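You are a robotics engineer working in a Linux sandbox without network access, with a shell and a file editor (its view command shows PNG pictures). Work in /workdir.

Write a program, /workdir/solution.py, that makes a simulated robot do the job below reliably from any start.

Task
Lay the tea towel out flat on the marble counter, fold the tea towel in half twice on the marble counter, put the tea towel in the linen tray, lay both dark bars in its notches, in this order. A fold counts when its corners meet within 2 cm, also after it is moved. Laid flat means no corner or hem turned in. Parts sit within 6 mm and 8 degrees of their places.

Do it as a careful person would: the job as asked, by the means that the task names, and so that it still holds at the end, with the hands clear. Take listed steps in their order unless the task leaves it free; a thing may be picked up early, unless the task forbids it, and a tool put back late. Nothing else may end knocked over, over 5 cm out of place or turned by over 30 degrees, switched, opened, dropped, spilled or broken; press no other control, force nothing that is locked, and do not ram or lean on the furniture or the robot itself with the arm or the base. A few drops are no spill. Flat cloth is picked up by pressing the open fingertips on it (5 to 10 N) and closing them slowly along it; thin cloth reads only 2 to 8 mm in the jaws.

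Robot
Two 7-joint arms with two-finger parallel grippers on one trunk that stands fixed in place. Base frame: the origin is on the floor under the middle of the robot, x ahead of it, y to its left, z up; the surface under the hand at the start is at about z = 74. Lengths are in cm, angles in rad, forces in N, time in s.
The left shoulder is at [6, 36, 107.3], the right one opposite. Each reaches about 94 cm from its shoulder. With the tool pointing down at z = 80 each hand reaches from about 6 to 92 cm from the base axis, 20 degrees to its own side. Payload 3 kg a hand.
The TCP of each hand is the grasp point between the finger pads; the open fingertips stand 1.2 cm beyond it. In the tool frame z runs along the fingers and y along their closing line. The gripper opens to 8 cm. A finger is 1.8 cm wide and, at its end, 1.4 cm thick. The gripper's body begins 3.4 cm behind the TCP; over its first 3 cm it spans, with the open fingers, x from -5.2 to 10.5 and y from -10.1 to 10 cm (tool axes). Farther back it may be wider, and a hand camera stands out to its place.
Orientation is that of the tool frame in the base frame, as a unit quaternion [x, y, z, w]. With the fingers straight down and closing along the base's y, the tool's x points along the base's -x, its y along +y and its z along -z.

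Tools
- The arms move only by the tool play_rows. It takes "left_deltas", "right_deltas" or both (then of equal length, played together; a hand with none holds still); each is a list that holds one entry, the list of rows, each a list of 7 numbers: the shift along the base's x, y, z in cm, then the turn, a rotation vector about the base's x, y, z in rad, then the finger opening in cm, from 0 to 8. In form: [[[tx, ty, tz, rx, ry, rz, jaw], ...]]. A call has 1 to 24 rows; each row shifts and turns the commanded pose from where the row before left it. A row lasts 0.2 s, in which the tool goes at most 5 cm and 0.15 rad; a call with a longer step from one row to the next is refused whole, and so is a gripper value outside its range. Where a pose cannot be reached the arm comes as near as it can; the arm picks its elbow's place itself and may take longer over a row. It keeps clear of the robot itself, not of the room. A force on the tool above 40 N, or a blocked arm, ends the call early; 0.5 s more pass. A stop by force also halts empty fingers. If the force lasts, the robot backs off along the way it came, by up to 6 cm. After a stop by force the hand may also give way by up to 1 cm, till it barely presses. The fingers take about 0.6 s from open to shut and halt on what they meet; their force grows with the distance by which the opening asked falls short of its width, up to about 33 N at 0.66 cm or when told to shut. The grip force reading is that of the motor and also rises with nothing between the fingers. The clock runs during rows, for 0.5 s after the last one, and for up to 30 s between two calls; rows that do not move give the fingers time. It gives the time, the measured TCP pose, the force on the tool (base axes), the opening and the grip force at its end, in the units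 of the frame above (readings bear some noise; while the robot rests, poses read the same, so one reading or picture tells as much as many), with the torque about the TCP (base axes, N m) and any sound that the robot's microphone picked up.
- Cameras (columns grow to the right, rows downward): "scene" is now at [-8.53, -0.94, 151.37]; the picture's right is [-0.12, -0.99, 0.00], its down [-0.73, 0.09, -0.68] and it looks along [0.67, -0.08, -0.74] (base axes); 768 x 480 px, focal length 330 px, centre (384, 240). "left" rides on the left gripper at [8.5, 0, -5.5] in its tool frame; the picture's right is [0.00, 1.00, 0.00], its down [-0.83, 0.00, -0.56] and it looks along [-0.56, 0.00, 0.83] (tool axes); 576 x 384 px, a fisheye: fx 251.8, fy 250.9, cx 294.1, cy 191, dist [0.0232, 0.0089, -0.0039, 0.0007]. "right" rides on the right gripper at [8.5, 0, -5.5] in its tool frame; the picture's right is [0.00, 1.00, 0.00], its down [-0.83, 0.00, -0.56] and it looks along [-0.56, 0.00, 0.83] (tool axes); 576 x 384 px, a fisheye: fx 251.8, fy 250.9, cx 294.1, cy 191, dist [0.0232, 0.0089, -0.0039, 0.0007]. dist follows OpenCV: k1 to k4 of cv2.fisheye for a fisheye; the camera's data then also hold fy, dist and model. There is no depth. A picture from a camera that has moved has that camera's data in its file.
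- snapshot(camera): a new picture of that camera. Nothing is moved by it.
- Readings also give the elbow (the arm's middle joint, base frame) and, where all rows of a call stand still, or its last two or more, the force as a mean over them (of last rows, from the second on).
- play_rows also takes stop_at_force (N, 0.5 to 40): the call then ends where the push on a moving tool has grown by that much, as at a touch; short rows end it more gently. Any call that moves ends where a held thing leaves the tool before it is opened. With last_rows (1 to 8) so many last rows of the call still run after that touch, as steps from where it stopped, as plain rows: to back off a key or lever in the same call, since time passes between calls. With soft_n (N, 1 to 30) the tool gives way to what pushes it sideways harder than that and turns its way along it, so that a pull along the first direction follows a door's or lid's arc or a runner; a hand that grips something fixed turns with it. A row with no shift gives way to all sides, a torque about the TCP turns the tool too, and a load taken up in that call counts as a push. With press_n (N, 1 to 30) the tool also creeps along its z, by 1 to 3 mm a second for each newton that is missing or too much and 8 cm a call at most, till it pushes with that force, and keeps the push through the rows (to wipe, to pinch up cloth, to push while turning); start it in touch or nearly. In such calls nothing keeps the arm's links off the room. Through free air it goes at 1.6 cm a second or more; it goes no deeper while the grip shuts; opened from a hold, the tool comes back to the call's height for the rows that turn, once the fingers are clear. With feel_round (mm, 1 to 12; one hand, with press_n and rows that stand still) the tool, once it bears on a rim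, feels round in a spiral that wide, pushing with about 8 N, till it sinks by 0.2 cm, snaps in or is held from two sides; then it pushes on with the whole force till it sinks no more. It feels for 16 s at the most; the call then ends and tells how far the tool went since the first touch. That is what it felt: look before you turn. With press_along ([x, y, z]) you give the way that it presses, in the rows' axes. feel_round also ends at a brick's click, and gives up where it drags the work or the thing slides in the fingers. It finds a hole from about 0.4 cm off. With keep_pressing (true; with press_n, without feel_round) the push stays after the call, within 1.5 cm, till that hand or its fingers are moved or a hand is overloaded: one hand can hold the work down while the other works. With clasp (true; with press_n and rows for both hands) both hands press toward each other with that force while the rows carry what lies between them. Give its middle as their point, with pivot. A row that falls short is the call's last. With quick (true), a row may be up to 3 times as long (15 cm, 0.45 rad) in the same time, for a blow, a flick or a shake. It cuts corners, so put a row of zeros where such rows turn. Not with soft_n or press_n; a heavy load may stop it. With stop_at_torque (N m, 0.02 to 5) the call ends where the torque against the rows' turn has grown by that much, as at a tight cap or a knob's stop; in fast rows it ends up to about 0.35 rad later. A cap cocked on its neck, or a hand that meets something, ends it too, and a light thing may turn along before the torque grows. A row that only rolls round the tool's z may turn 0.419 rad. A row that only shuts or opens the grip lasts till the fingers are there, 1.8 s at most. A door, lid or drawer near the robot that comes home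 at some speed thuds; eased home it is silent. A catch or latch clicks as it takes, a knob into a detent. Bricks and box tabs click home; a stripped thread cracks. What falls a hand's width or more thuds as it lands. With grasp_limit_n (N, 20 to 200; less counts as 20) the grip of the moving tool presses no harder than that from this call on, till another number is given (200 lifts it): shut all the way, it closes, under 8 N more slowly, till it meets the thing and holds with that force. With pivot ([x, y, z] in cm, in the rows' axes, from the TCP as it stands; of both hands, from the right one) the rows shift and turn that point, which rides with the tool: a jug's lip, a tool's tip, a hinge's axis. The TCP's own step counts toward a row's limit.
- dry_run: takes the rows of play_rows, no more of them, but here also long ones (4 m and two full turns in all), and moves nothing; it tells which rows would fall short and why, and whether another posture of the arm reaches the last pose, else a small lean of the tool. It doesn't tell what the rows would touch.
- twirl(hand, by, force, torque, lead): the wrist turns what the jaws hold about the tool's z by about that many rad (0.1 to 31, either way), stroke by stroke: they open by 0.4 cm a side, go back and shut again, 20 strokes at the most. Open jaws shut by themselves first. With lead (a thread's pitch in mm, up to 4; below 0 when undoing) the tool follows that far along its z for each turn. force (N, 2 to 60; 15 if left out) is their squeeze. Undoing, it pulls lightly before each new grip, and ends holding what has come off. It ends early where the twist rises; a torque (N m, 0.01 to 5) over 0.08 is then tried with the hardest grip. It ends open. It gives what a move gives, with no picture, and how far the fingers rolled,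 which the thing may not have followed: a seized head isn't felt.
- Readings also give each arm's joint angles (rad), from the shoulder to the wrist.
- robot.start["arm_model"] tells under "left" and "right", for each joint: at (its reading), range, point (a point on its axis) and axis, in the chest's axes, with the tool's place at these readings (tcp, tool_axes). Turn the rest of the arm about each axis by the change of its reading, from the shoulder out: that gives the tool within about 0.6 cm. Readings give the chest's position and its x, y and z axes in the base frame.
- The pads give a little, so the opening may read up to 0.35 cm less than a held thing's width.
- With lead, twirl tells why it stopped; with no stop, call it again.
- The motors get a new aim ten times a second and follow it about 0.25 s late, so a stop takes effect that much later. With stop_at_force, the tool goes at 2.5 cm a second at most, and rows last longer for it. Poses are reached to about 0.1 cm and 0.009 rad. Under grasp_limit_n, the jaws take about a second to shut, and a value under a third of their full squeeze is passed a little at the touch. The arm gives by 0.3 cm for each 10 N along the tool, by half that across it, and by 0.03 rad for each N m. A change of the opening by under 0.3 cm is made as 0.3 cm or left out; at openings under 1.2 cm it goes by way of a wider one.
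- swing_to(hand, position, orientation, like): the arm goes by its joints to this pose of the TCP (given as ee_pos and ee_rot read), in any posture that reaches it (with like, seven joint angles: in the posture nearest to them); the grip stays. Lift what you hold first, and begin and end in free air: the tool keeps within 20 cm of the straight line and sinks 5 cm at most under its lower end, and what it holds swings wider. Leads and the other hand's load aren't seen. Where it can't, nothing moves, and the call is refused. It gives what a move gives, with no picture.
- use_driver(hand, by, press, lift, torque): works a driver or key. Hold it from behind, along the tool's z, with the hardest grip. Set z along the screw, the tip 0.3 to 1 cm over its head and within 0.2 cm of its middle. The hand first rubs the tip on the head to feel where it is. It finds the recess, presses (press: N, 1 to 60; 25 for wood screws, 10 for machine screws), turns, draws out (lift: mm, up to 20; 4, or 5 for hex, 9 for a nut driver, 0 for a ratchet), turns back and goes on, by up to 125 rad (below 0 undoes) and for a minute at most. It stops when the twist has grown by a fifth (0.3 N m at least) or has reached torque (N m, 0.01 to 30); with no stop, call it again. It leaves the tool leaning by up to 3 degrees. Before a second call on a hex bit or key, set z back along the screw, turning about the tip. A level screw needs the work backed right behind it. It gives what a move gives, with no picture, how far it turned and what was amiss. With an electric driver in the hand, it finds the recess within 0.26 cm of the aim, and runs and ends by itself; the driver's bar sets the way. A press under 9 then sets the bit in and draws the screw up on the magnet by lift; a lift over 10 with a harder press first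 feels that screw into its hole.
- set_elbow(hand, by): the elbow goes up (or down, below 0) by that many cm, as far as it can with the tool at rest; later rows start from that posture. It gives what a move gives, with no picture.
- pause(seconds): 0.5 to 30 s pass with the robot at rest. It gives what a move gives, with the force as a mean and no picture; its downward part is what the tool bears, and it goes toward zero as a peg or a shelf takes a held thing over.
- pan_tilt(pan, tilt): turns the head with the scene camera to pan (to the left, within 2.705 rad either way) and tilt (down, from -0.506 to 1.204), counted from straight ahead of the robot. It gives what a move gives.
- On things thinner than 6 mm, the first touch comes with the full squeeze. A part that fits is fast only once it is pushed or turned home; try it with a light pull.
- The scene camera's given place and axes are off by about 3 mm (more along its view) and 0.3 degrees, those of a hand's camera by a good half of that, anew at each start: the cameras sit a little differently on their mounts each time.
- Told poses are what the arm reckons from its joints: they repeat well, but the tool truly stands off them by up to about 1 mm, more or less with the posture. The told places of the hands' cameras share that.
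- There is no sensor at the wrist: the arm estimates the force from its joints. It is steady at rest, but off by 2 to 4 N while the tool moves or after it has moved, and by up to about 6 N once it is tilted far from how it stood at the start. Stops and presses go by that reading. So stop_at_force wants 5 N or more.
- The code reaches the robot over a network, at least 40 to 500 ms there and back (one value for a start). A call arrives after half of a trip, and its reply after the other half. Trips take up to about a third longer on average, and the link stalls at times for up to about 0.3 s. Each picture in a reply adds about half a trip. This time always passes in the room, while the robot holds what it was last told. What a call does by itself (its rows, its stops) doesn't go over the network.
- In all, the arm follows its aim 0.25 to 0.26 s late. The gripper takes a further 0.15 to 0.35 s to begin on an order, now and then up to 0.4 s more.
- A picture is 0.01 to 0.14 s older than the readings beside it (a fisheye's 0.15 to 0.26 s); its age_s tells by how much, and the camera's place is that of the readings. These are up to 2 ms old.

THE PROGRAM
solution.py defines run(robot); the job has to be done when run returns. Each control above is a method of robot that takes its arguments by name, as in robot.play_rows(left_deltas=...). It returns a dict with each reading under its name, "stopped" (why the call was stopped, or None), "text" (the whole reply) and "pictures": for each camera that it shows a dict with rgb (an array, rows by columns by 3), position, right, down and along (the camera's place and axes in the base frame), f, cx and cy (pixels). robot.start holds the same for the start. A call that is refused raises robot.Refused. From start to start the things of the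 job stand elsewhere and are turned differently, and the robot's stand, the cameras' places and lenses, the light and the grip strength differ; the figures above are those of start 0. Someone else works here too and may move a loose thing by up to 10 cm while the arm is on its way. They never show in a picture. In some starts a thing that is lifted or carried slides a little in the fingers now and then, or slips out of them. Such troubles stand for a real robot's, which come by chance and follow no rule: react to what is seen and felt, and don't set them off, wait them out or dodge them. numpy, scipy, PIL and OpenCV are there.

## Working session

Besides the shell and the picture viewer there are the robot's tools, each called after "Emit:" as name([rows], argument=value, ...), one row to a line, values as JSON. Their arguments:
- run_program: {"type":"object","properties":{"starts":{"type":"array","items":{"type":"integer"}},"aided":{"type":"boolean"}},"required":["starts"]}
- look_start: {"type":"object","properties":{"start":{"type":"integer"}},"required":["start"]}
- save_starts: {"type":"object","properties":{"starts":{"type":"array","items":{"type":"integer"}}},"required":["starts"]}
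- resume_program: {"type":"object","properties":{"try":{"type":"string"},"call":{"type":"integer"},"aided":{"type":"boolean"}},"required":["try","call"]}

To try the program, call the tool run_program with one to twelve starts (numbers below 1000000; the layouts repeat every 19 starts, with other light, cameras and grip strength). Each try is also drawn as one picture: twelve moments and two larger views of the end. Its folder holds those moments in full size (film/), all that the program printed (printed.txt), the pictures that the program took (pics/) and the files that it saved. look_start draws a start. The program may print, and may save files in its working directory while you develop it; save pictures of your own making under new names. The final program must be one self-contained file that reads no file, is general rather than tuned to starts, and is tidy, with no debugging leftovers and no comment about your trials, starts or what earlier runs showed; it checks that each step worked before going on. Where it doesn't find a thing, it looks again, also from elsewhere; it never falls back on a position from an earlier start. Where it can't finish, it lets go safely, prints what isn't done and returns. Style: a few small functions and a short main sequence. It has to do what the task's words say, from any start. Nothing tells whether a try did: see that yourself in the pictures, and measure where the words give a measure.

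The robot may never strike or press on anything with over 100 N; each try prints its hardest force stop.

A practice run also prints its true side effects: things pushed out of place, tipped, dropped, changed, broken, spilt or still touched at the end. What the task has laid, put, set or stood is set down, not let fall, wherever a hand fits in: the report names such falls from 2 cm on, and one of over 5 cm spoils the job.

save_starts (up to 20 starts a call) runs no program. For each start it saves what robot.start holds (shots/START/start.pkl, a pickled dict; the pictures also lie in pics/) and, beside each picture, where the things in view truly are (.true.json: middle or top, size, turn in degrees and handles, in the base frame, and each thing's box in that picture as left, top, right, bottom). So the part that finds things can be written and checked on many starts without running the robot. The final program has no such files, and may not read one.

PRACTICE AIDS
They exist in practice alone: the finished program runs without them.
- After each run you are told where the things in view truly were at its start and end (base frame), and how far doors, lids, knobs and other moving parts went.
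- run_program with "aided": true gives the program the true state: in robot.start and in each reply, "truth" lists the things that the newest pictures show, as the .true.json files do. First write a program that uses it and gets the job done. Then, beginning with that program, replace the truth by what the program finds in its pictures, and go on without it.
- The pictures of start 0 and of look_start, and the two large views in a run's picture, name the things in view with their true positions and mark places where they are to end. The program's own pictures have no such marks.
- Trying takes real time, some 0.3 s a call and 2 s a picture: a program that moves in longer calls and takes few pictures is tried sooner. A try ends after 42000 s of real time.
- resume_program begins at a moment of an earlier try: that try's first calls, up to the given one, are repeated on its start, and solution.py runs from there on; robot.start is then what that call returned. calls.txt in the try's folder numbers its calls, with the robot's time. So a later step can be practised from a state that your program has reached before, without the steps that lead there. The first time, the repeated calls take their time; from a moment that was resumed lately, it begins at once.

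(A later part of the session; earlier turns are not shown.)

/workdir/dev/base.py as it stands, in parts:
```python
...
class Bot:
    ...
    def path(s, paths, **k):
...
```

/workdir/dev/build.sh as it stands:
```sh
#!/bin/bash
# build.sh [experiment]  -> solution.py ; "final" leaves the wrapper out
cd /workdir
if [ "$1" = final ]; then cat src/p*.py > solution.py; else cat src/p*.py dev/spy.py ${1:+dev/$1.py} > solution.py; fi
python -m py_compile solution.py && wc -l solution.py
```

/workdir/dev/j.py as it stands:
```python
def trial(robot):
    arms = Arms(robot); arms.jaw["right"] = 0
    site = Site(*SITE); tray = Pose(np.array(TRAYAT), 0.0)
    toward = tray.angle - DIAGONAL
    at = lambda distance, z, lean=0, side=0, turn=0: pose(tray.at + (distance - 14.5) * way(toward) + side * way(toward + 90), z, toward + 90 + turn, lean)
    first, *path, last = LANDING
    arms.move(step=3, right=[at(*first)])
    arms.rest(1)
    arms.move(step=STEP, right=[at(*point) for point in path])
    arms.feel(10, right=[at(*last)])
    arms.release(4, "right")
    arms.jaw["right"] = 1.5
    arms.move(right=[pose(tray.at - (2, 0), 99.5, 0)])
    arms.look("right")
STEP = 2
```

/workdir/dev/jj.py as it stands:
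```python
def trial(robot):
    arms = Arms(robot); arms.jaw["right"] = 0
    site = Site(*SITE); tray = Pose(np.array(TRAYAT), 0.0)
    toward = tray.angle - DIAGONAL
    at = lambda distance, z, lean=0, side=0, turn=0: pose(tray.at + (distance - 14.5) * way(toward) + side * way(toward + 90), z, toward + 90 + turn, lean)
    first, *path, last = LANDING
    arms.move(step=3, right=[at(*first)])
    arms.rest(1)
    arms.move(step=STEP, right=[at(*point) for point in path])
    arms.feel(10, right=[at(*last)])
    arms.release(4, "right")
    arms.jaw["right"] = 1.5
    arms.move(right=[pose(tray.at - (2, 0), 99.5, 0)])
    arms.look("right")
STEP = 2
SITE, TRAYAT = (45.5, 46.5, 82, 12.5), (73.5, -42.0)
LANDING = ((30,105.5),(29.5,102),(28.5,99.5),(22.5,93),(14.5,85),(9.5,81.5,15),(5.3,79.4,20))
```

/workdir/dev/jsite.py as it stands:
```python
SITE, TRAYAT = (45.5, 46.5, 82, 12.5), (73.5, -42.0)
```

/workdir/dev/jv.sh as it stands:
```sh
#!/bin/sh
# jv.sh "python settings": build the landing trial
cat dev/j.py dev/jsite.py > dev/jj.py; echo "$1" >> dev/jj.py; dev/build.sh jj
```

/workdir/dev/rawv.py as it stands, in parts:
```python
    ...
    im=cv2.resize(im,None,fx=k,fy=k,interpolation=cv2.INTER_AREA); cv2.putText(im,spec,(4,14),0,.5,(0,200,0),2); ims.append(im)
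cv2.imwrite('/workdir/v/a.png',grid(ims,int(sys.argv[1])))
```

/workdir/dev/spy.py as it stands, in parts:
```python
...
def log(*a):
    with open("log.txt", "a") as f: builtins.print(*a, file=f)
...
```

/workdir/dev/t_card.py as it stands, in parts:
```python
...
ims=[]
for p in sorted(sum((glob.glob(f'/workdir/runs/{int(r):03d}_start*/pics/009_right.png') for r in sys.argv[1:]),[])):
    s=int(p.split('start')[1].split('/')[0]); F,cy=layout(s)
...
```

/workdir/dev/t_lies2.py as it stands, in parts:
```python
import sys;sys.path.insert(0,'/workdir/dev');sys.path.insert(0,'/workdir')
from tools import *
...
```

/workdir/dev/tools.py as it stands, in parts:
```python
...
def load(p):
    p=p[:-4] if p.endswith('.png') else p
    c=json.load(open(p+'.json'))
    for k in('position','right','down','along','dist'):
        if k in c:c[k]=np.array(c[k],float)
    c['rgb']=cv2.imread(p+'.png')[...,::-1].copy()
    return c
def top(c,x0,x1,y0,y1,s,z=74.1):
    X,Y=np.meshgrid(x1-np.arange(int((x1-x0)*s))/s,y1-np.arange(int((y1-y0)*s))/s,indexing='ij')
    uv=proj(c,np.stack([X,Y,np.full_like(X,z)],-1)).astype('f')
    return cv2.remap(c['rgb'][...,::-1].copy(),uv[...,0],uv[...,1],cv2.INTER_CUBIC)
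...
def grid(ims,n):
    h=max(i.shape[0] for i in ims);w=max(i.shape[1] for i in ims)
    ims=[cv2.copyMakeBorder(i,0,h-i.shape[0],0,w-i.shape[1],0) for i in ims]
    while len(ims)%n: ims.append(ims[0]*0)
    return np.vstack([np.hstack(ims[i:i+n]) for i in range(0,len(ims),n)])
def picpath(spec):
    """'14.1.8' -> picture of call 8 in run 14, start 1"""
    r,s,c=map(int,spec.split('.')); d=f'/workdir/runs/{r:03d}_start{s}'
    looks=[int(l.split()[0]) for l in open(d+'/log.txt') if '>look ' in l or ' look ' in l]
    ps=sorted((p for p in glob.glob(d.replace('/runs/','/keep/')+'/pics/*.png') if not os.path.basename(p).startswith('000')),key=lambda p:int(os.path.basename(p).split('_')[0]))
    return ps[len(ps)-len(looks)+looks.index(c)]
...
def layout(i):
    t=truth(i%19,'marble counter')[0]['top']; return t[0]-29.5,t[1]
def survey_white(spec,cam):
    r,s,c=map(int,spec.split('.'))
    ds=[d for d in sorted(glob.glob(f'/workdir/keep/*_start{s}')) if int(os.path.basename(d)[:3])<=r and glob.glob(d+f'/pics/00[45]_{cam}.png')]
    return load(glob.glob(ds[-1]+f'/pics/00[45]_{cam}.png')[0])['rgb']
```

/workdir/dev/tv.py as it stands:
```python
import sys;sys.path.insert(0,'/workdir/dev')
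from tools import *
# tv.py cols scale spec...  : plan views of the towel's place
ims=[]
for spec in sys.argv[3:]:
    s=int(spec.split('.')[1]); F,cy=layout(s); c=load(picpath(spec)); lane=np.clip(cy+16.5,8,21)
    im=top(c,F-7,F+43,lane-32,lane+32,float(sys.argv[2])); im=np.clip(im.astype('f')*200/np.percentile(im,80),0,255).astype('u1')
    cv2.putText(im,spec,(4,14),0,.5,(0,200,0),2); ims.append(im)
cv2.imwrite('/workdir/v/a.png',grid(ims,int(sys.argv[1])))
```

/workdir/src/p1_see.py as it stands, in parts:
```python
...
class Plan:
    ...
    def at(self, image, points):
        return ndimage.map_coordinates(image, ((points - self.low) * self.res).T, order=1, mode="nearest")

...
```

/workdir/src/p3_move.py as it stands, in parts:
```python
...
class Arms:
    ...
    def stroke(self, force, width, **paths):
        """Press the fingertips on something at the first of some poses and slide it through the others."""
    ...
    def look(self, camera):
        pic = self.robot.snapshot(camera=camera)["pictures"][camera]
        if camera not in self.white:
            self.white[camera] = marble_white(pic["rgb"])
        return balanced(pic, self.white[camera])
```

```bash
cd /workdir; cat > dev/jview.py <<'E'
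import sys;sys.path.insert(0,'/workdir/dev')
from tools import *
ims=[]
for r in sys.argv[2:]:
    for d in glob.glob(f'/workdir/runs/{int(r):03d}_start*'):
        st=int(d.split('start')[1]); k2='/workdir/keep/'+d.split('/')[-1]
        import os,shutil
        if not os.path.exists(k2): shutil.copytree(d+'/pics',k2+'/pics')
        F,cy=layout(st); c=load(sorted(glob.glob(k2+'/pics/*_right.png'))[-1]); k=11
        im=top(c,F+11,F+45,cy-52,cy-24,k,75.7); im=np.clip(im.astype('f')*210/np.percentile(im,90),0,255).astype('u1')
        l=[l for l in open(d+'/log.txt') if l.startswith('      T')][-1].split(); T=np.array(eval(l[1]))
        for p in T: cv2.circle(im,(int((cy-24-p[1])*k),int((F+45-p[0])*k)),2,(255,0,0),-1)
        D=T[:,None]-T
        cv2.putText(im,f'{r}.{st} {np.linalg.norm(D[...,:2],axis=2).max():.1f}/{np.linalg.norm(D,axis=2).max():.1f} {l[2]} {l[3]}',(4,14),0,.5,(0,200,0),2); ims.append(im)
cv2.imwrite('/workdir/v/a.png',grid(ims,int(sys.argv[1])))
E
dev/jv.sh "LANDING = ((30,105.5),(29,101),(22,99.8),(16,96),(11,91),(7.5,85.5,10),(5.3,79.4,20))"
```

```text
1362 solution.py
```

Emit:
resume_program(try="067_start244", call=93, aided=true)

```text
start 244: the program ran to its end; ended at 212 s after 8 calls; force stops 0; side effects: none; picture: runs/070_start244/film.png
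truly, at the start (base frame, cm): tea towel middle [75.2, 31.8, 76.0], its own corners [[59.0, 34.9, 74.1], [70.8, 25.8, 74.1], [86.5, 35.0, 74.1], [82.3, 37.4, 74.1]], 23% lying open; marble counter top [75.0, -4.0, 74.0], turned 90.0 degrees; linen tray top [73.5, -42.0, 74.8], turned -90.0 degrees; dark bar middle [48.3, -41.6, 74.8], turned -94.0 degrees; dark bar middle [54.2, -33.8, 74.8], turned -98.0 degrees; linen tray middle [73.5, -42.0, 76.3], turned -90.0 degrees; wing nut middle [55.0, 52.5, 75.2], turned -120.0 degrees
truly, at the end (base frame, cm): tea towel middle [70.3, -39.5, 75.8], its own corners [[61.0, -31.7, 78.1], [60.3, -31.4, 77.6], [60.0, -31.3, 77.5], [61.3, -33.3, 77.8]], 22% lying open; marble counter top [75.0, -4.0, 74.0], turned 90.0 degrees; linen tray top [73.5, -42.0, 74.8], turned -90.0 degrees; dark bar middle [48.3, -41.6, 74.8], turned -94.0 degrees; dark bar middle [54.2, -33.8, 74.8], turned -98.0 degrees; linen tray middle [73.5, -42.0, 76.3], turned -90.0 degrees; wing nut middle [55.0, 52.5, 75.2], turned -120.0 degrees; hopper lid middle [80.5, -63.3, 74.7], turned -90.0 degrees; thick washer middle [66.5, 53.5, 74.4], turned -90.0 degrees; copper hopper middle [70.5, -67.8, 76.3], turned -90.0 degrees; wing nut middle [59.5, 59.5, 75.2], turned -70.0 degrees; pusher block middle [74.0, 52.5, 75.8], turned -90.0 degrees; thick washer middle [67.5, 60.0, 74.4], turned -90.0 degrees; grounds drawer middle [56.4, -67.8, 76.3], turned -90.0 degrees; ring burr middle [79.5, -73.3, 75.1], turned -20.0 degrees; follower disc middle [78.0, 60.0, 75.8], turned -90.0 degrees
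truly, parts that move: blue mailer right inner wall turns from 90 (shut) to 0 (open) degrees: -0 at the start, -0 to -0 on the way, -0 at the end; blue mailer right wall top turns from 90 (shut) to 0 (open) degrees: -0 at the start, -0 to -0 on the way, -0 at the end
```

```bash
cd /workdir; dev/jv.sh "LANDING = ((30,105.5),(29.5,102),(28,99.5),(20,93,0,-3),(13,86,0,-4),(8,82,15,-2),(5.3,79.4,20))"
```

```text
1362 solution.py
```

Emit:
resume_program(try="067_start244", call=93, aided=true)

```text
start 244: the program ran to its end; ended at 211 s after 8 calls; force stops 0; side effects: none; picture: runs/071_start244/film.png
truly, at the start (base frame, cm): tea towel middle [75.2, 31.8, 76.0], its own corners [[59.0, 34.9, 74.1], [70.8, 25.8, 74.1], [86.5, 35.0, 74.1], [82.3, 37.4, 74.1]], 23% lying open; marble counter top [75.0, -4.0, 74.0], turned 90.0 degrees; linen tray top [73.5, -42.0, 74.8], turned -90.0 degrees; dark bar middle [48.3, -41.6, 74.8], turned -94.0 degrees; dark bar middle [54.2, -33.8, 74.8], turned -98.0 degrees; linen tray middle [73.5, -42.0, 76.3], turned -90.0 degrees; wing nut middle [55.0, 52.5, 75.2], turned -120.0 degrees
truly, at the end (base frame, cm): tea towel middle [71.5, -41.0, 75.5], its own corners [[60.7, -33.5, 77.2], [60.2, -33.0, 76.0], [60.3, -32.4, 75.7], [61.2, -33.8, 77.0]], 25% lying open; marble counter top [75.0, -4.0, 74.0], turned 90.0 degrees; linen tray top [73.5, -42.0, 74.8], turned -90.0 degrees; dark bar middle [48.3, -41.6, 74.8], turned -94.0 degrees; dark bar middle [54.2, -33.8, 74.8], turned -98.0 degrees; linen tray middle [73.5, -42.0, 76.3], turned -90.0 degrees; wing nut middle [55.0, 52.5, 75.2], turned -120.0 degrees; hopper lid middle [80.5, -63.3, 74.7], turned -90.0 degrees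; thick washer middle [66.5, 53.5, 74.4], turned -90.0 degrees; copper hopper middle [70.5, -67.8, 76.3], turned -90.0 degrees; wing nut middle [59.5, 59.5, 75.2], turned -70.0 degrees; pusher block middle [74.0, 52.5, 75.8], turned -90.0 degrees; grounds drawer middle [56.4, -67.8, 76.3], turned -90.0 degrees; thick washer middle [67.5, 60.0, 74.4], turned -90.0 degrees; ring burr middle [79.5, -73.3, 75.1], turned -20.0 degrees; follower disc middle [78.0, 60.0, 75.8], turned -90.0 degrees
truly, parts that move: blue mailer right inner wall turns from 90 (shut) to 0 (open) degrees: -0 at the start, -0 to -0 on the way, -0 at the end; blue mailer right wall top turns from 90 (shut) to 0 (open) degrees: -0 at the start, -0 to -0 on the way, -0 at the end
```

```bash
cd /workdir; dev/jv.sh "LANDING = ((30,105.5),(29.5,102),(29.5,99),(26,93),(19,86),(11,82,15),(5.3,79.4,20))"
```

```text
1362 solution.py
```

Emit:
resume_program(try="067_start244", call=93, aided=true)

```text
start 244: the program ran to its end; ended at 212 s after 8 calls; force stops 0; side effects: none; picture: runs/072_start244/film.png
truly, at the start (base frame, cm): tea towel middle [75.2, 31.8, 76.0], its own corners [[59.0, 34.9, 74.1], [70.8, 25.8, 74.1], [86.5, 35.0, 74.1], [82.3, 37.4, 74.1]], 23% lying open; marble counter top [75.0, -4.0, 74.0], turned 90.0 degrees; linen tray top [73.5, -42.0, 74.8], turned -90.0 degrees; dark bar middle [48.3, -41.6, 74.8], turned -94.0 degrees; dark bar middle [54.2, -33.8, 74.8], turned -98.0 degrees; linen tray middle [73.5, -42.0, 76.3], turned -90.0 degrees; wing nut middle [55.0, 52.5, 75.2], turned -120.0 degrees
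truly, at the end (base frame, cm): tea towel middle [73.8, -41.4, 75.4], its own corners [[61.8, -34.6, 76.1], [61.6, -34.3, 75.4], [61.5, -34.0, 75.2], [62.6, -34.8, 76.4]], 25% lying open; marble counter top [75.0, -4.0, 74.0], turned 90.0 degrees; linen tray top [73.5, -42.0, 74.8], turned -90.0 degrees; dark bar middle [48.3, -41.6, 74.8], turned -94.0 degrees; dark bar middle [54.2, -33.8, 74.8], turned -98.0 degrees; linen tray middle [73.5, -42.0, 76.3], turned -90.0 degrees; wing nut middle [55.0, 52.5, 75.2], turned -120.0 degrees; hopper lid middle [80.5, -63.3, 74.7], turned -90.0 degrees; thick washer middle [66.5, 53.5, 74.4], turned -90.0 degrees; copper hopper middle [70.5, -67.8, 76.3], turned -90.0 degrees; wing nut middle [59.5, 59.5, 75.2], turned -70.0 degrees; pusher block middle [74.0, 52.5, 75.8], turned -90.0 degrees; thick washer middle [67.5, 60.0, 74.4], turned -90.0 degrees; grounds drawer middle [56.4, -67.8, 76.3], turned -90.0 degrees; ring burr middle [79.5, -73.3, 75.1], turned -20.0 degrees; follower disc middle [78.0, 60.0, 75.8], turned -90.0 degrees
truly, parts that move: blue mailer right inner wall turns from 90 (shut) to 0 (open) degrees: -0 at the start, -0 to -0 on the way, -0 at the end; blue mailer right wall top turns from 90 (shut) to 0 (open) degrees: -0 at the start, -0 to -0 on the way, -0 at the end
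```

```bash
cd /workdir; python dev/jview.py 4 69 70 71 72
```

```text
(no output)
```

View /workdir/v/a.png

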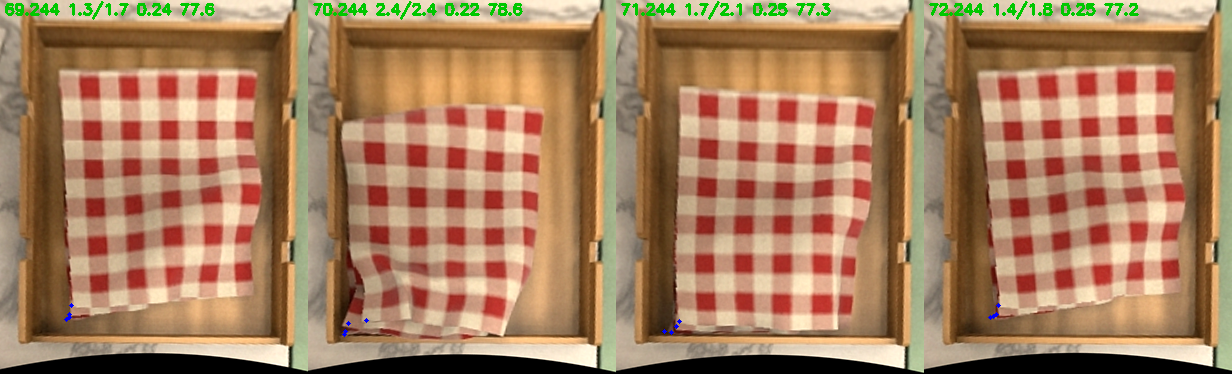

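```bash
cd /workdir; python - <<'E'
s=open('dev/j.py').read()
s=s.replace('''    arms.jaw["right"] = 1.5
''','''    if PAT:
        arms.look("right")
        arms.stroke(PAT[0], PAT[1], right=[at(d, 76.6, 0, s, turn) for d, s, turn in PAT[2:]])
    arms.jaw["right"] = 1.5
''').replace("STEP = 2","STEP, PAT = 2, None")
open('dev/j.py','w').write(s)
E
dev/jv.sh "LANDING = ((30,105.5),(29.5,102),(29.5,99),(26,93,0,-1.5),(18,86,0,-3.5),(11,82,15,-2.5),(5.5,79.4,20,-0.5)); PAT = (8, 0, (2.2, 0, 0), (2.0, 0, 0))"
```

```text
1365 solution.py
```

Emit:
resume_program(try="067_start244", call=93, aided=true)

```text
start 244: the program ran to its end; ended at 219 s after 14 calls; force stops 0; side effects: none; picture: runs/073_start244/film.png
truly, at the start (base frame, cm): tea towel middle [75.2, 31.8, 76.0], its own corners [[59.0, 34.9, 74.1], [70.8, 25.8, 74.1], [86.5, 35.0, 74.1], [82.3, 37.4, 74.1]], 23% lying open; marble counter top [75.0, -4.0, 74.0], turned 90.0 degrees; linen tray top [73.5, -42.0, 74.8], turned -90.0 degrees; dark bar middle [48.3, -41.6, 74.8], turned -94.0 degrees; dark bar middle [54.2, -33.8, 74.8], turned -98.0 degrees; linen tray middle [73.5, -42.0, 76.3], turned -90.0 degrees; wing nut middle [55.0, 52.5, 75.2], turned -120.0 degrees
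truly, at the end (base frame, cm): tea towel middle [72.9, -42.2, 75.1], its own corners [[61.5, -34.3, 75.7], [61.5, -33.9, 75.2], [61.5, -33.6, 75.1], [62.3, -34.7, 75.9]], 26% lying open; marble counter top [75.0, -4.0, 74.0], turned 90.0 degrees; linen tray top [73.5, -42.0, 74.8], turned -90.0 degrees; dark bar middle [48.3, -41.6, 74.8], turned -94.0 degrees; dark bar middle [54.2, -33.8, 74.8], turned -98.0 degrees; linen tray middle [73.5, -42.0, 76.3], turned -90.0 degrees; wing nut middle [55.0, 52.5, 75.2], turned -120.0 degrees; hopper lid middle [80.5, -63.3, 74.7], turned -90.0 degrees; thick washer middle [66.5, 53.5, 74.4], turned -90.0 degrees; copper hopper middle [70.5, -67.8, 76.3], turned -90.0 degrees; wing nut middle [59.5, 59.5, 75.2], turned -70.0 degrees; pusher block middle [74.0, 52.5, 75.8], turned -90.0 degrees; grounds drawer middle [56.4, -67.8, 76.3], turned -90.0 degrees; thick washer middle [67.5, 60.0, 74.4], turned -90.0 degrees; ring burr middle [79.5, -73.3, 75.1], turned -20.0 degrees; follower disc middle [78.0, 60.0, 75.8], turned -90.0 degrees
truly, parts that move: blue mailer right inner wall turns from 90 (shut) to 0 (open) degrees: -0 at the start, -0 to -0 on the way, -0 at the end; blue mailer right wall top turns from 90 (shut) to 0 (open) degrees: -0 at the start, -0 to -0 on the way, -0 at the end; blue mailer right outer wall turns from 90 (shut) to 0 (open) degrees: -0 at the start, -0 to -0 on the way, -0 at the end
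```

```bash
cd /workdir; cut -c1-140 runs/073_start244/log.txt | tail -22; dev/jv.sh "LANDING = ((30,105.5),(29.5,102),(29.5,99),(25,94,0,-2),(17,89,0,-6),(10,84,10,-4),(5.5,79.4,20,-0.5)); PAT = (8, 3, (3.5, 0, 0), (2.5, 0, 0))"
```

```text
      Y [73.5,-42.0,76.3,-90.0]
2 [199] rest
      T [[84.5,-52.2,108.1],[84.2,-51.6,107.9],[84.2,-51.3,107.7],[84.9,-52.4,107.5]] 0.08 108.1
3 [204] move R[69.2,-41.8,81.9] F[0,0,1] o0.45 Jr[-0.0,0.6,-0.1,2.0,-0.3,0.3,-0.7]
      T [[67.8,-41.9,84.6],[67.6,-41.3,84.1],[67.6,-41.0,84.0],[68.4,-42.3,84.2]] 0.19 84.6
4 [207] feel R[66.1,-36.8,79.4] F[0,0,1] o0.45 Jr[0.3,0.6,-0.3,2.2,-0.5,0.2,-0.4]
      T [[64.6,-36.8,82.0],[64.5,-36.4,81.7],[64.3,-35.9,81.2],[65.1,-37.2,81.5]] 0.25 82.0
5 [208] release>grip>shift R[66.1,-36.8,79.4] F[-1,0,1] o4.03 Jr[0.3,0.6,-0.3,2.2,-0.5,0.2,-0.4]
      T [[63.7,-37.4,79.9],[63.5,-36.5,79.8],[63.4,-36.5,79.7],[64.1,-37.3,79.6]] 0.25 79.9
6 [210] release>rise>move R[66.0,-36.9,88.0] F[0,1,1] o4.03 Jr[-0.2,0.4,0.2,2.0,-0.1,0.7,-0.9]
      T [[61.6,-34.5,75.8],[61.5,-34.0,75.2],[61.5,-33.7,75.1],[62.3,-34.8,76.0]] 0.26 76.4
7 [0] look right
8 [211] stroke>move R[63.9,-34.4,88.0] F[0,2,2] o0.0 Jr[-0.1,0.4,0.2,2.1,-0.1,0.7,-0.8]
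9 [212] stroke>touch_down>move R[63.8,-34.4,80.6] F[0,0,0] o0.0 Jr[-0.1,0.5,0.1,2.1,-0.1,0.5,-0.8]
10 [214] stroke>touch_down>feel R[63.8,-34.4,77.3] F[2,0,0] o0.0 Jr[-0.1,0.6,0.1,2.1,-0.2,0.5,-0.8]
      T [[61.6,-34.5,75.7],[61.5,-34.0,75.2],[61.5,-33.7,75.1],[62.3,-34.8,75.8]] 0.26 76.4
11 [216] stroke>press R[63.7,-34.3,76.6] F[2,-2,6] o0.0 Jr[-0.1,0.6,0.1,2.1,-0.2,0.4,-0.8]
      T [[61.5,-34.3,75.1],[61.4,-33.8,75.0],[61.4,-33.6,74.9],[62.2,-34.6,75.2]] 0.26 76.5
12 [217] stroke>rise>move R[63.6,-34.3,87.6] F[0,0,-1] o0.0 Jr[-0.1,0.4,0.2,2.1,-0.1,0.7,-0.8]
      T [[61.5,-34.3,75.7],[61.5,-33.9,75.2],[61.5,-33.6,75.1],[62.3,-34.7,75.9]] 0.26 76.4
13 [219] move R[71.5,-42.1,99.6] F[0,-1,-1] o1.5 Jr[-0.1,0.4,0.0,1.7,-0.0,1.0,-0.1]
14 [0] look right
1365 solution.py
```

Emit:
resume_program(try="067_start244", call=93, aided=true)

```text
start 244: the program ran to its end; ended at 220 s after 14 calls; force stops 0; side effects: none; picture: runs/074_start244/film.png
truly, at the start (base frame, cm): tea towel middle [75.2, 31.8, 76.0], its own corners [[59.0, 34.9, 74.1], [70.8, 25.8, 74.1], [86.5, 35.0, 74.1], [82.3, 37.4, 74.1]], 23% lying open; marble counter top [75.0, -4.0, 74.0], turned 90.0 degrees; linen tray top [73.5, -42.0, 74.8], turned -90.0 degrees; dark bar middle [48.3, -41.6, 74.8], turned -94.0 degrees; dark bar middle [54.2, -33.8, 74.8], turned -98.0 degrees; linen tray middle [73.5, -42.0, 76.3], turned -90.0 degrees; wing nut middle [55.0, 52.5, 75.2], turned -120.0 degrees
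truly, at the end (base frame, cm): tea towel middle [72.2, -41.9, 75.4], its own corners [[60.9, -34.2, 75.7], [60.8, -33.8, 75.3], [60.7, -33.5, 75.1], [61.6, -34.3, 76.0]], 25% lying open; marble counter top [75.0, -4.0, 74.0], turned 90.0 degrees; linen tray top [73.5, -42.0, 74.8], turned -90.0 degrees; dark bar middle [48.3, -41.6, 74.8], turned -94.0 degrees; dark bar middle [54.2, -33.8, 74.8], turned -98.0 degrees; linen tray middle [73.5, -42.0, 76.3], turned -90.0 degrees; wing nut middle [55.0, 52.5, 75.2], turned -120.0 degrees; hopper lid middle [80.5, -63.3, 74.7], turned -90.0 degrees; thick washer middle [66.5, 53.5, 74.4], turned -90.0 degrees; copper hopper middle [70.5, -67.8, 76.3], turned -90.0 degrees; wing nut middle [59.5, 59.5, 75.2], turned -70.0 degrees; pusher block middle [74.0, 52.5, 75.8], turned -90.0 degrees; thick washer middle [67.5, 60.0, 74.4], turned -90.0 degrees; grounds drawer middle [56.4, -67.8, 76.3], turned -90.0 degrees; ring burr middle [79.5, -73.3, 75.1], turned -20.0 degrees; follower disc middle [78.0, 60.0, 75.8], turned -90.0 degrees
truly, parts that move: blue mailer right inner wall turns from 90 (shut) to 0 (open) degrees: -0 at the start, -0 to -0 on the way, -0 at the end; blue mailer right wall top turns from 90 (shut) to 0 (open) degrees: -0 at the start, -0 to -0 on the way, -0 at the end; blue mailer right outer wall turns from 90 (shut) to 0 (open) degrees: -0 at the start, -0 to -0 on the way, -0 at the end
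```

```bash
cd /workdir; grep "   T " runs/074_start244/log.txt | tail -5; python dev/jview.py 4 69 72 73 74
```

```text
      T [[63.5,-36.3,80.4],[63.4,-35.8,80.3],[63.2,-35.5,80.2],[64.3,-36.6,80.3]] 0.24 80.4
      T [[61.6,-34.8,76.2],[61.5,-34.4,75.6],[61.4,-34.0,75.4],[62.5,-34.9,76.4]] 0.25 77.3
      T [[61.6,-34.9,75.7],[61.4,-34.4,75.5],[61.3,-34.1,75.2],[62.4,-34.9,75.9]] 0.25 77.3
      T [[61.0,-34.4,75.1],[60.8,-33.9,75.0],[60.8,-33.6,74.9],[61.8,-34.3,75.2]] 0.25 77.2
      T [[60.9,-34.2,75.7],[60.8,-33.8,75.3],[60.7,-33.5,75.1],[61.6,-34.3,76.0]] 0.25 77.2
```

View /workdir/v/a.png

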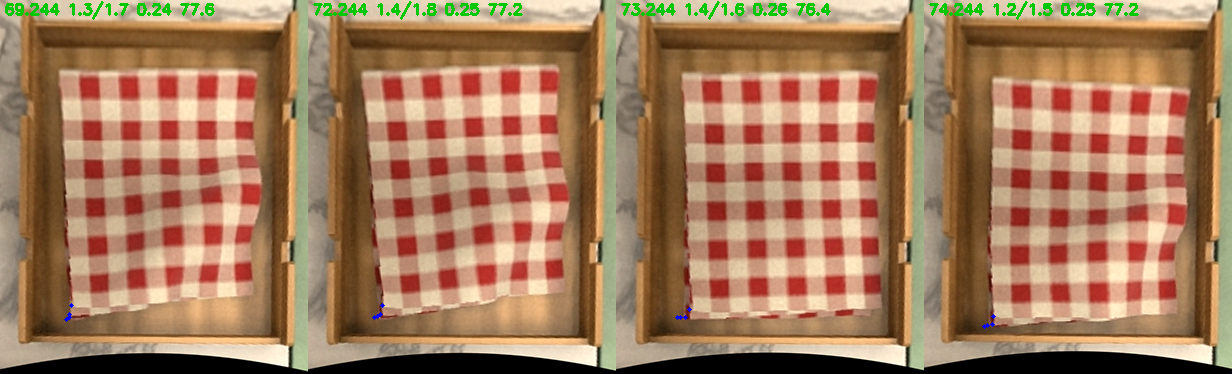

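```bash
cd /workdir; J=1 dev/ll.sh 68 254 52 80 230; cat dev/ll.sh
```

```text
52 [111] spread_by_corner>lay_flat>move L[72.3,28.6,110.4] F[-2,0,0] o0.23 R[72.2,-12.7,110.5] F[0,-1,-1] o0.25 Jl[0.2,0.2,-0.1,1.7,0.0,1.0,-1.5] Jr[0.1,0.4,0.3,1.5,-0.2,1.1,-1.1]
      T [[72.4,30.3,109.1],[72.3,-14.1,109.3],[70.4,-15.0,76.7],[73.2,29.0,76.8]] 0.12 110.6
53 [113] lay_flat>rest>rest
      T [[72.4,30.3,109.1],[72.3,-14.1,109.3],[70.9,-15.1,76.7],[73.2,29.0,76.8]] 0.12 110.6
54 [117] spread_by_corner>lay_flat>move L[35.8,28.6,79.7] F[1,0,0] o0.23 R[35.7,-12.6,79.8] F[2,1,2] o0.25 Jl[0.3,0.1,-0.0,3.0,0.1,0.1,-1.4] Jr[0.3,0.2,0.3,2.8,-0.3,0.2,-0.7]
      T [[35.7,30.3,78.4],[35.6,-14.0,78.6],[67.0,-15.6,74.5],[66.5,28.9,74.9]] 0.92 79.9
55 [118] release>grip>shift L[35.8,28.6,79.8] F[1,0,0] o5.04 R[35.7,-12.6,79.8] F[2,0,2] o4.99 Jl[0.3,0.1,-0.0,3.0,0.1,0.1,-1.4] Jr[0.3,0.2,0.3,2.8,-0.3,0.2,-0.7]
      T [[31.8,30.3,74.1],[32.0,-14.5,74.2],[67.0,-15.6,74.5],[66.5,28.9,74.9]] 0.98 74.9
56 [120] release>rise>move L[38.0,28.6,88.0] F[0,0,-2] o5.04 R[37.9,-12.6,88.0] F[2,0,0] o4.99 Jl[0.4,-0.2,-0.2,2.9,-0.1,0.6,-1.3] Jr[0.2,-0.1,0.4,2.7,0.1,0.5,-1.0]
57 [123] spread>overview>move R[40.4,-36.1,104.0] F[2,2,0] o4.99 Jr[-0.2,-0.6,0.2,2.7,0.2,1.0,-0.1]
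58 [126] overview>view>move L[42.2,10.0,107.0] F[-2,1,-1] o1.54 Jl[0.3,-0.3,0.3,2.4,0.1,1.0,0.5]
59 [0] view>see_cloth>look left
   in_order [[32.1,30.1],[31.8,-14.9],[67.0,-16.2],[66.6,28.8]] sides [45.0,35.2,44.9,34.5]
   fit_sheet U 1.10 skew -1.18 std 0.054 flaw 0.29 tips [-0.2,-0.1,-0.4,-0.0] sides [46.1,35.8,44.8,35.0] quad [[32.3,30.8],[32.0,-15.3],[67.8,-15.7],[67.2,29.1]]
60 [130] slide_sheet>stroke>move L[41.0,21.5,88.1] F[1,0,0] o8.0 R[40.9,-6.6,88.0] F[0,0,0] o8.0 Jl[0.2,-0.1,0.2,2.8,0.1,0.5,0.4] Jr[-0.1,0.1,0.8,2.5,-0.2,0.5,0.8]
61 [131] stroke>touch_down>move L[41.0,21.6,80.4] F[-1,1,0] o8.0 R[41.0,-6.6,80.5] F[0,0,0] o8.0 Jl[0.2,0.2,0.2,2.8,-0.1,0.2,0.5] Jr[0.1,0.4,0.6,2.5,-0.5,0.4,1.1]
62 [134] stroke>touch_down>feel L[41.0,21.5,76.3] F[-1,1,1] o8.0 R[40.9,-6.6,76.2] F[2,0,1] o8.0 Jl[0.3,0.3,0.1,2.7,-0.2,0.1,0.5] Jr[0.2,0.5,0.4,2.5,-0.7,0.3,1.2]
63 [138] slide_sheet>stroke>press L[32.4,22.1,75.4] F[1,-1,5] o8.0 R[32.3,-6.1,75.3] F[4,-1,13] o8.0 Jl[0.5,0.3,-0.1,3.0,-0.2,-0.1,0.6] Jr[0.4,0.4,0.3,2.6,-0.8,0.2,1.4]
      T [[29.1,30.9,68.6],[28.9,-14.0,68.6],[58.4,-15.2,74.5],[58.2,29.3,74.9]] 0.85 74.9
64 [139] stroke>rise>move L[32.2,22.1,75.4] F[-1,0,2] o8.0 R[32.1,-6.1,75.4] F[2,0,-1] o8.0 Jl[0.5,0.3,-0.1,3.0,-0.2,-0.1,0.6] Jr[0.4,0.4,0.3,2.6,-0.8,0.2,1.4] STOP  1 (left hand): the force on the tool passed its limit a
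      T [[29.1,31.0,68.7],[30.0,-13.3,67.0],[58.0,-15.2,74.5],[58.0,29.3,74.9]] 0.85 74.9
** Spreading the towel again:  1 (left hand): the force on the tool passed its limit at 90 N (the readings are from after the stop)
65 [145] release>grip>shift L[32.3,22.1,75.4] F[-2,0,0] o4.03 R[32.2,-6.1,75.4] F[1,-2,0] o4.03 Jl[0.5,0.3,-0.1,3.0,-0.2,-0.1,0.6] Jr[0.4,0.4,0.3,2.6,-0.8,0.2,1.4]
      T [[28.7,30.4,69.0],[30.1,-11.7,67.4],[57.5,-15.2,74.5],[57.9,29.4,74.9]] 0.81 75.5
66 [146] release>rise>move L[38.0,22.1,88.0] F[0,0,0] o4.03 R[38.0,-6.1,88.0] F[1,-1,0] o4.0 Jl[0.2,-0.2,0.2,2.9,0.1,0.5,0.4] Jr[-0.0,0.1,0.8,2.6,-0.1,0.5,0.8]
      T [[29.6,30.9,68.0],[30.6,-13.1,67.1],[57.5,-15.1,74.4],[57.9,29.4,74.9]] 0.81 75.0
67 [149] spread>put_down>move L[40.3,34.0,104.0] F[0,1,0] o4.03 R[40.2,-36.0,103.9] F[1,1,0] o4.0 Jl[0.1,-0.6,-0.1,2.7,-0.0,1.0,0.1] Jr[-0.2,-0.6,0.2,2.7,0.2,1.0,-0.1]
      T [[29.4,30.9,68.0],[30.2,-13.1,67.1],[57.5,-15.1,74.4],[57.9,29.4,74.9]] 0.81 75.0
68 [150] spread>overview>move R[40.3,-36.0,104.0] F[0,1,1] o4.0 Jr[-0.2,-0.6,0.2,2.7,0.1,1.0,-0.1]
69 [152] overview>view>move L[42.2,10.2,106.9] F[-2,-2,-1] o1.54 Jl[0.3,-0.3,0.3,2.4,0.1,1.0,0.5]
70 [0] view>see_cloth>look left
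   in_order [[30.6,30.4],[30.6,-13.7],[58.0,-15.6],[58.1,29.4]] sides [44.0,27.5,45.0,27.4]
   corners [([28.9, 30.8], -3, -90, 0.041), ([58.4, 29.7], -89, 178, 0.045), ([58.1, -15.5], 91, 177, 0.078)]
71 [155] spread>spread_by_corner>move R[40.3,-36.0,104.0] F[2,1,0] o4.0 Jr[-0.2,-0.6,0.2,2.7,0.1,1.0,-0.1]
72 [158] spread>spread_by_corner><genexpr>>draw_in>stroke>move L[32.4,27.1,88.0] F[1,1,-1] o0.0 Jl[0.2,-0.2,0.1,2.8,0.0,0.9,0.3]
73 [160] spread>spread_by_corner><genexpr>>draw_in>stroke>touch_down>move L[32.3,27.2,80.5] F[0,0,0] o0.0 Jl[0.2,-0.0,0.1,3.0,0.0,0.3,0.3]
74 [162] spread>spread_by_corner><genexpr>>draw_in>stroke>touch_down>feel L[32.3,27.3,76.2] F[-1,0,0] o0.0 Jl[0.4,0.3,-0.3,3.0,-0.7,-0.1,0.9]
75 [165] spread>spread_by_corner><genexpr>>draw_in>stroke>press L[33.9,26.1,75.4] F[0,0,1] o0.0 Jl[0.4,0.3,-0.2,2.9,-0.7,-0.1,0.9] STOP  9 (left hand): the force on the tool passed its limit a
      T [[29.6,31.0,68.0],[30.3,-13.1,67.1],[57.5,-15.1,74.4],[57.9,29.4,74.9]] 0.81 74.9
76 [166] spread>spread_by_corner><genexpr>>draw_in>stroke>press L[35.0,25.3,75.4] F[-1,0,2] o0.0 Jl[0.3,0.3,-0.1,2.9,-0.7,-0.1,0.9] STOP  4 (left hand): the force on the tool passed its limit a
      T [[29.8,31.1,68.4],[30.3,-13.1,67.1],[57.5,-15.1,74.4],[57.9,29.4,74.9]] 0.81 74.9
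77 [168] spread>spread_by_corner><genexpr>>draw_in>stroke>rise>move L[38.0,25.3,88.0] F[-1,0,-1] o0.0 Jl[-0.2,-0.2,0.6,2.8,0.2,0.6,0.2]
      T [[29.8,31.1,68.3],[30.2,-13.2,67.1],[57.5,-15.1,74.4],[57.9,29.4,74.9]] 0.81 74.9
78 [172] spread>spread_by_corner><genexpr>>move L[43.0,18.3,87.0] F[-1,-1,1] o6.0 Jl[-0.0,0.0,0.5,2.7,-0.0,0.4,-1.1]
79 [0] spread>spread_by_corner><genexpr>>look left
   corners [([58.6, 29.7], -91, 177, 0.054), ([54.5, -9.5], 96, 174, 0.116), ([30.0, 30.7], -91, -2, 0.137)]
80 [177] spread>spread_by_corner><genexpr>>move L[56.7,29.7,86.9] F[-1,-1,1] o6.0 Jl[-0.3,0.3,0.4,2.4,-0.2,0.6,-2.9]
#!/bin/bash
# ll.sh run start from to [width]: log lines of these calls, shortened
awk -v a=$3 -v b=$4 '/^[0-9]/{n=$1} n>=a&&n<=b' /workdir/runs/$(printf %03d $1)_start$2/log.txt | sed -E "s/ J[lr]\[[^]]*\]/${J:+&}/g; s/^([0-9]+ \[[0-9]+\] )([a-z_]+>)*([a-z_]+>[a-z_]+>[a-z_]+)/\1\3/; s/stopped in row//" | cut -c1-${5:-170}
```

```bash
cd /workdir; python dev/tv.py 3 6 68.254.59 68.254.220 68.254.233 68.256.59 68.256.72 68.256.85 68.262.156 68.262.169 68.262.212; grep fit_sheet runs/068_start{254,256,262}/log.txt runs/067_start249/log.txt | cut -c10-230
```

```text
start254/log.txt:   fit_sheet U 1.10 skew -1.18 std 0.054 flaw 0.29 tips [-0.2,-0.1,-0.4,-0.0] sides [46.1,35.8,44.8,35.0] quad [[32.3,30.8],[32.0,-15.3],[67.8,-15.7],[67.2,29.1]]
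start254/log.txt:   fit_sheet U 7.84 skew 4.05 std 0.072 flaw 0.43 tips [-0.0,-0.3,1.4,-1.0] sides [45.6,37.0,37.2,35.1] quad [[32.4,31.1],[31.5,-14.4],[67.6,-6.3],[67.5,30.8]]
start254/log.txt:   fit_sheet U 8.03 skew 4.47 std 0.067 flaw 0.41 tips [-0.1,-0.5,1.2,-1.0] sides [46.2,37.4,37.0,35.7] quad [[32.3,31.5],[31.0,-14.7],[67.4,-6.2],[68.0,30.8]]
start256/log.txt:   fit_sheet U 1.40 skew -2.51 std 0.089 flaw 0.26 tips [-2.1,-0.6,-0.6,0.1] sides [44.3,37.7,43.6,37.9] quad [[28.9,41.2],[29.8,-3.1],[67.5,-4.6],[66.7,39.0]]
start256/log.txt:   fit_sheet U 1.91 skew -1.60 std 0.096 flaw 0.14 tips [-0.1,-0.2,-0.4,0.8] sides [45.9,36.1,43.1,34.4] quad [[35.3,42.3],[32.1,-3.5],[68.2,-5.4],[69.4,37.6]]
start256/log.txt:   fit_sheet U 1.69 skew -2.04 std 0.095 flaw 0.13 tips [-1.5,-0.5,-0.3,0.4] sides [47.1,36.0,43.3,36.3] quad [[32.6,43.0],[32.5,-4.1],[68.5,-4.4],[68.7,38.9]]
start256/log.txt:   fit_sheet U 2.00 skew -0.71 std 0.102 flaw 0.14 tips [0.4,-0.7,-0.2,0.7] sides [46.6,36.3,43.0,33.9] quad [[36.6,42.7],[32.2,-3.7],[68.5,-5.1],[70.1,37.9]]
start256/log.txt:   fit_sheet U 1.62 skew -1.86 std 0.095 flaw 0.13 tips [-1.4,-0.4,-0.2,0.4] sides [47.0,36.0,43.4,35.8] quad [[32.7,42.9],[32.2,-4.1],[68.2,-4.4],[68.3,39.0]]
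start256/log.txt:   fit_sheet U 0.58 skew -1.22 std 0.067 flaw 0.12 tips [-0.9,-0.9,-0.4,0.2] sides [45.8,36.7,44.4,35.9] quad [[30.7,41.7],[30.2,-4.1],[66.9,-4.7],[66.6,39.7]]
start256/log.txt:   fit_sheet U 1.15 skew -0.27 std 0.088 flaw 0.14 tips [-1.3,-1.9,0.5,0.4] sides [48.1,34.7,43.9,36.2] quad [[32.5,42.7],[32.6,-5.4],[67.2,-4.0],[68.7,39.8]]
start262/log.txt:   fit_sheet U 1.99 skew -1.04 std 0.104 flaw 0.52 tips [1.0,1.3,-1.1,-0.7] sides [45.1,33.2,48.3,33.6] quad [[52.0,42.5],[51.9,-2.6],[85.0,-5.5],[85.6,42.9]]
start262/log.txt:   fit_sheet U 3.87 skew -1.14 std 0.122 flaw 0.47 tips [2.2,3.3,-1.2,-1.6] sides [43.5,32.9,46.6,31.5] quad [[55.2,43.8],[54.0,0.3],[86.7,-2.8],[86.7,43.8]]
start262/log.txt:   fit_sheet U 2.05 skew -0.62 std 0.108 flaw 0.50 tips [1.4,1.3,-0.1,-0.5] sides [43.2,32.9,47.4,33.4] quad [[53.5,42.2],[51.0,-1.0],[83.6,-5.9],[86.9,41.4]]
start262/log.txt:   fit_sheet U 3.37 skew -0.83 std 0.125 flaw 0.70 tips [2.3,2.9,-0.9,-1.5] sides [43.5,32.6,46.3,31.7] quad [[55.0,43.3],[53.5,-0.2],[86.0,-3.2],[86.7,43.1]]
start249/log.txt:   fit_sheet U 2.64 skew 1.89 std 0.067 flaw 0.47 tips [0.9,-0.2,2.2,-0.1] sides [44.7,32.5,45.1,34.2] quad [[42.6,34.4],[42.6,-10.3],[75.1,-9.2],[76.8,35.8]]
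start249/log.txt:   fit_sheet U 2.05 skew 1.53 std 0.057 flaw 0.28 tips [0.5,-0.2,1.7,-0.1] sides [45.0,33.6,44.8,34.9] quad [[42.0,34.5],[41.5,-10.5],[75.1,-9.8],[76.9,35.1]]
start249/log.txt:   fit_sheet U 2.40 skew 1.84 std 0.065 flaw 0.46 tips [0.6,-0.3,2.0,-0.0] sides [45.1,32.9,44.6,34.9] quad [[42.3,34.7],[43.7,-10.3],[76.6,-8.0],[77.1,36.7]]
start249/log.txt:   fit_sheet U 2.04 skew 1.68 std 0.058 flaw 0.29 tips [0.3,-0.3,1.7,-0.1] sides [45.3,33.4,44.4,35.1] quad [[41.4,34.3],[41.8,-11.0],[75.2,-9.2],[76.5,35.2]]
start249/log.txt:   fit_sheet U 2.54 skew 1.87 std 0.062 flaw 0.42 tips [0.4,-0.2,2.1,-0.0] sides [45.1,32.5,45.1,34.7] quad [[42.5,35.0],[42.6,-10.1],[75.0,-9.0],[77.1,36.1]]
```

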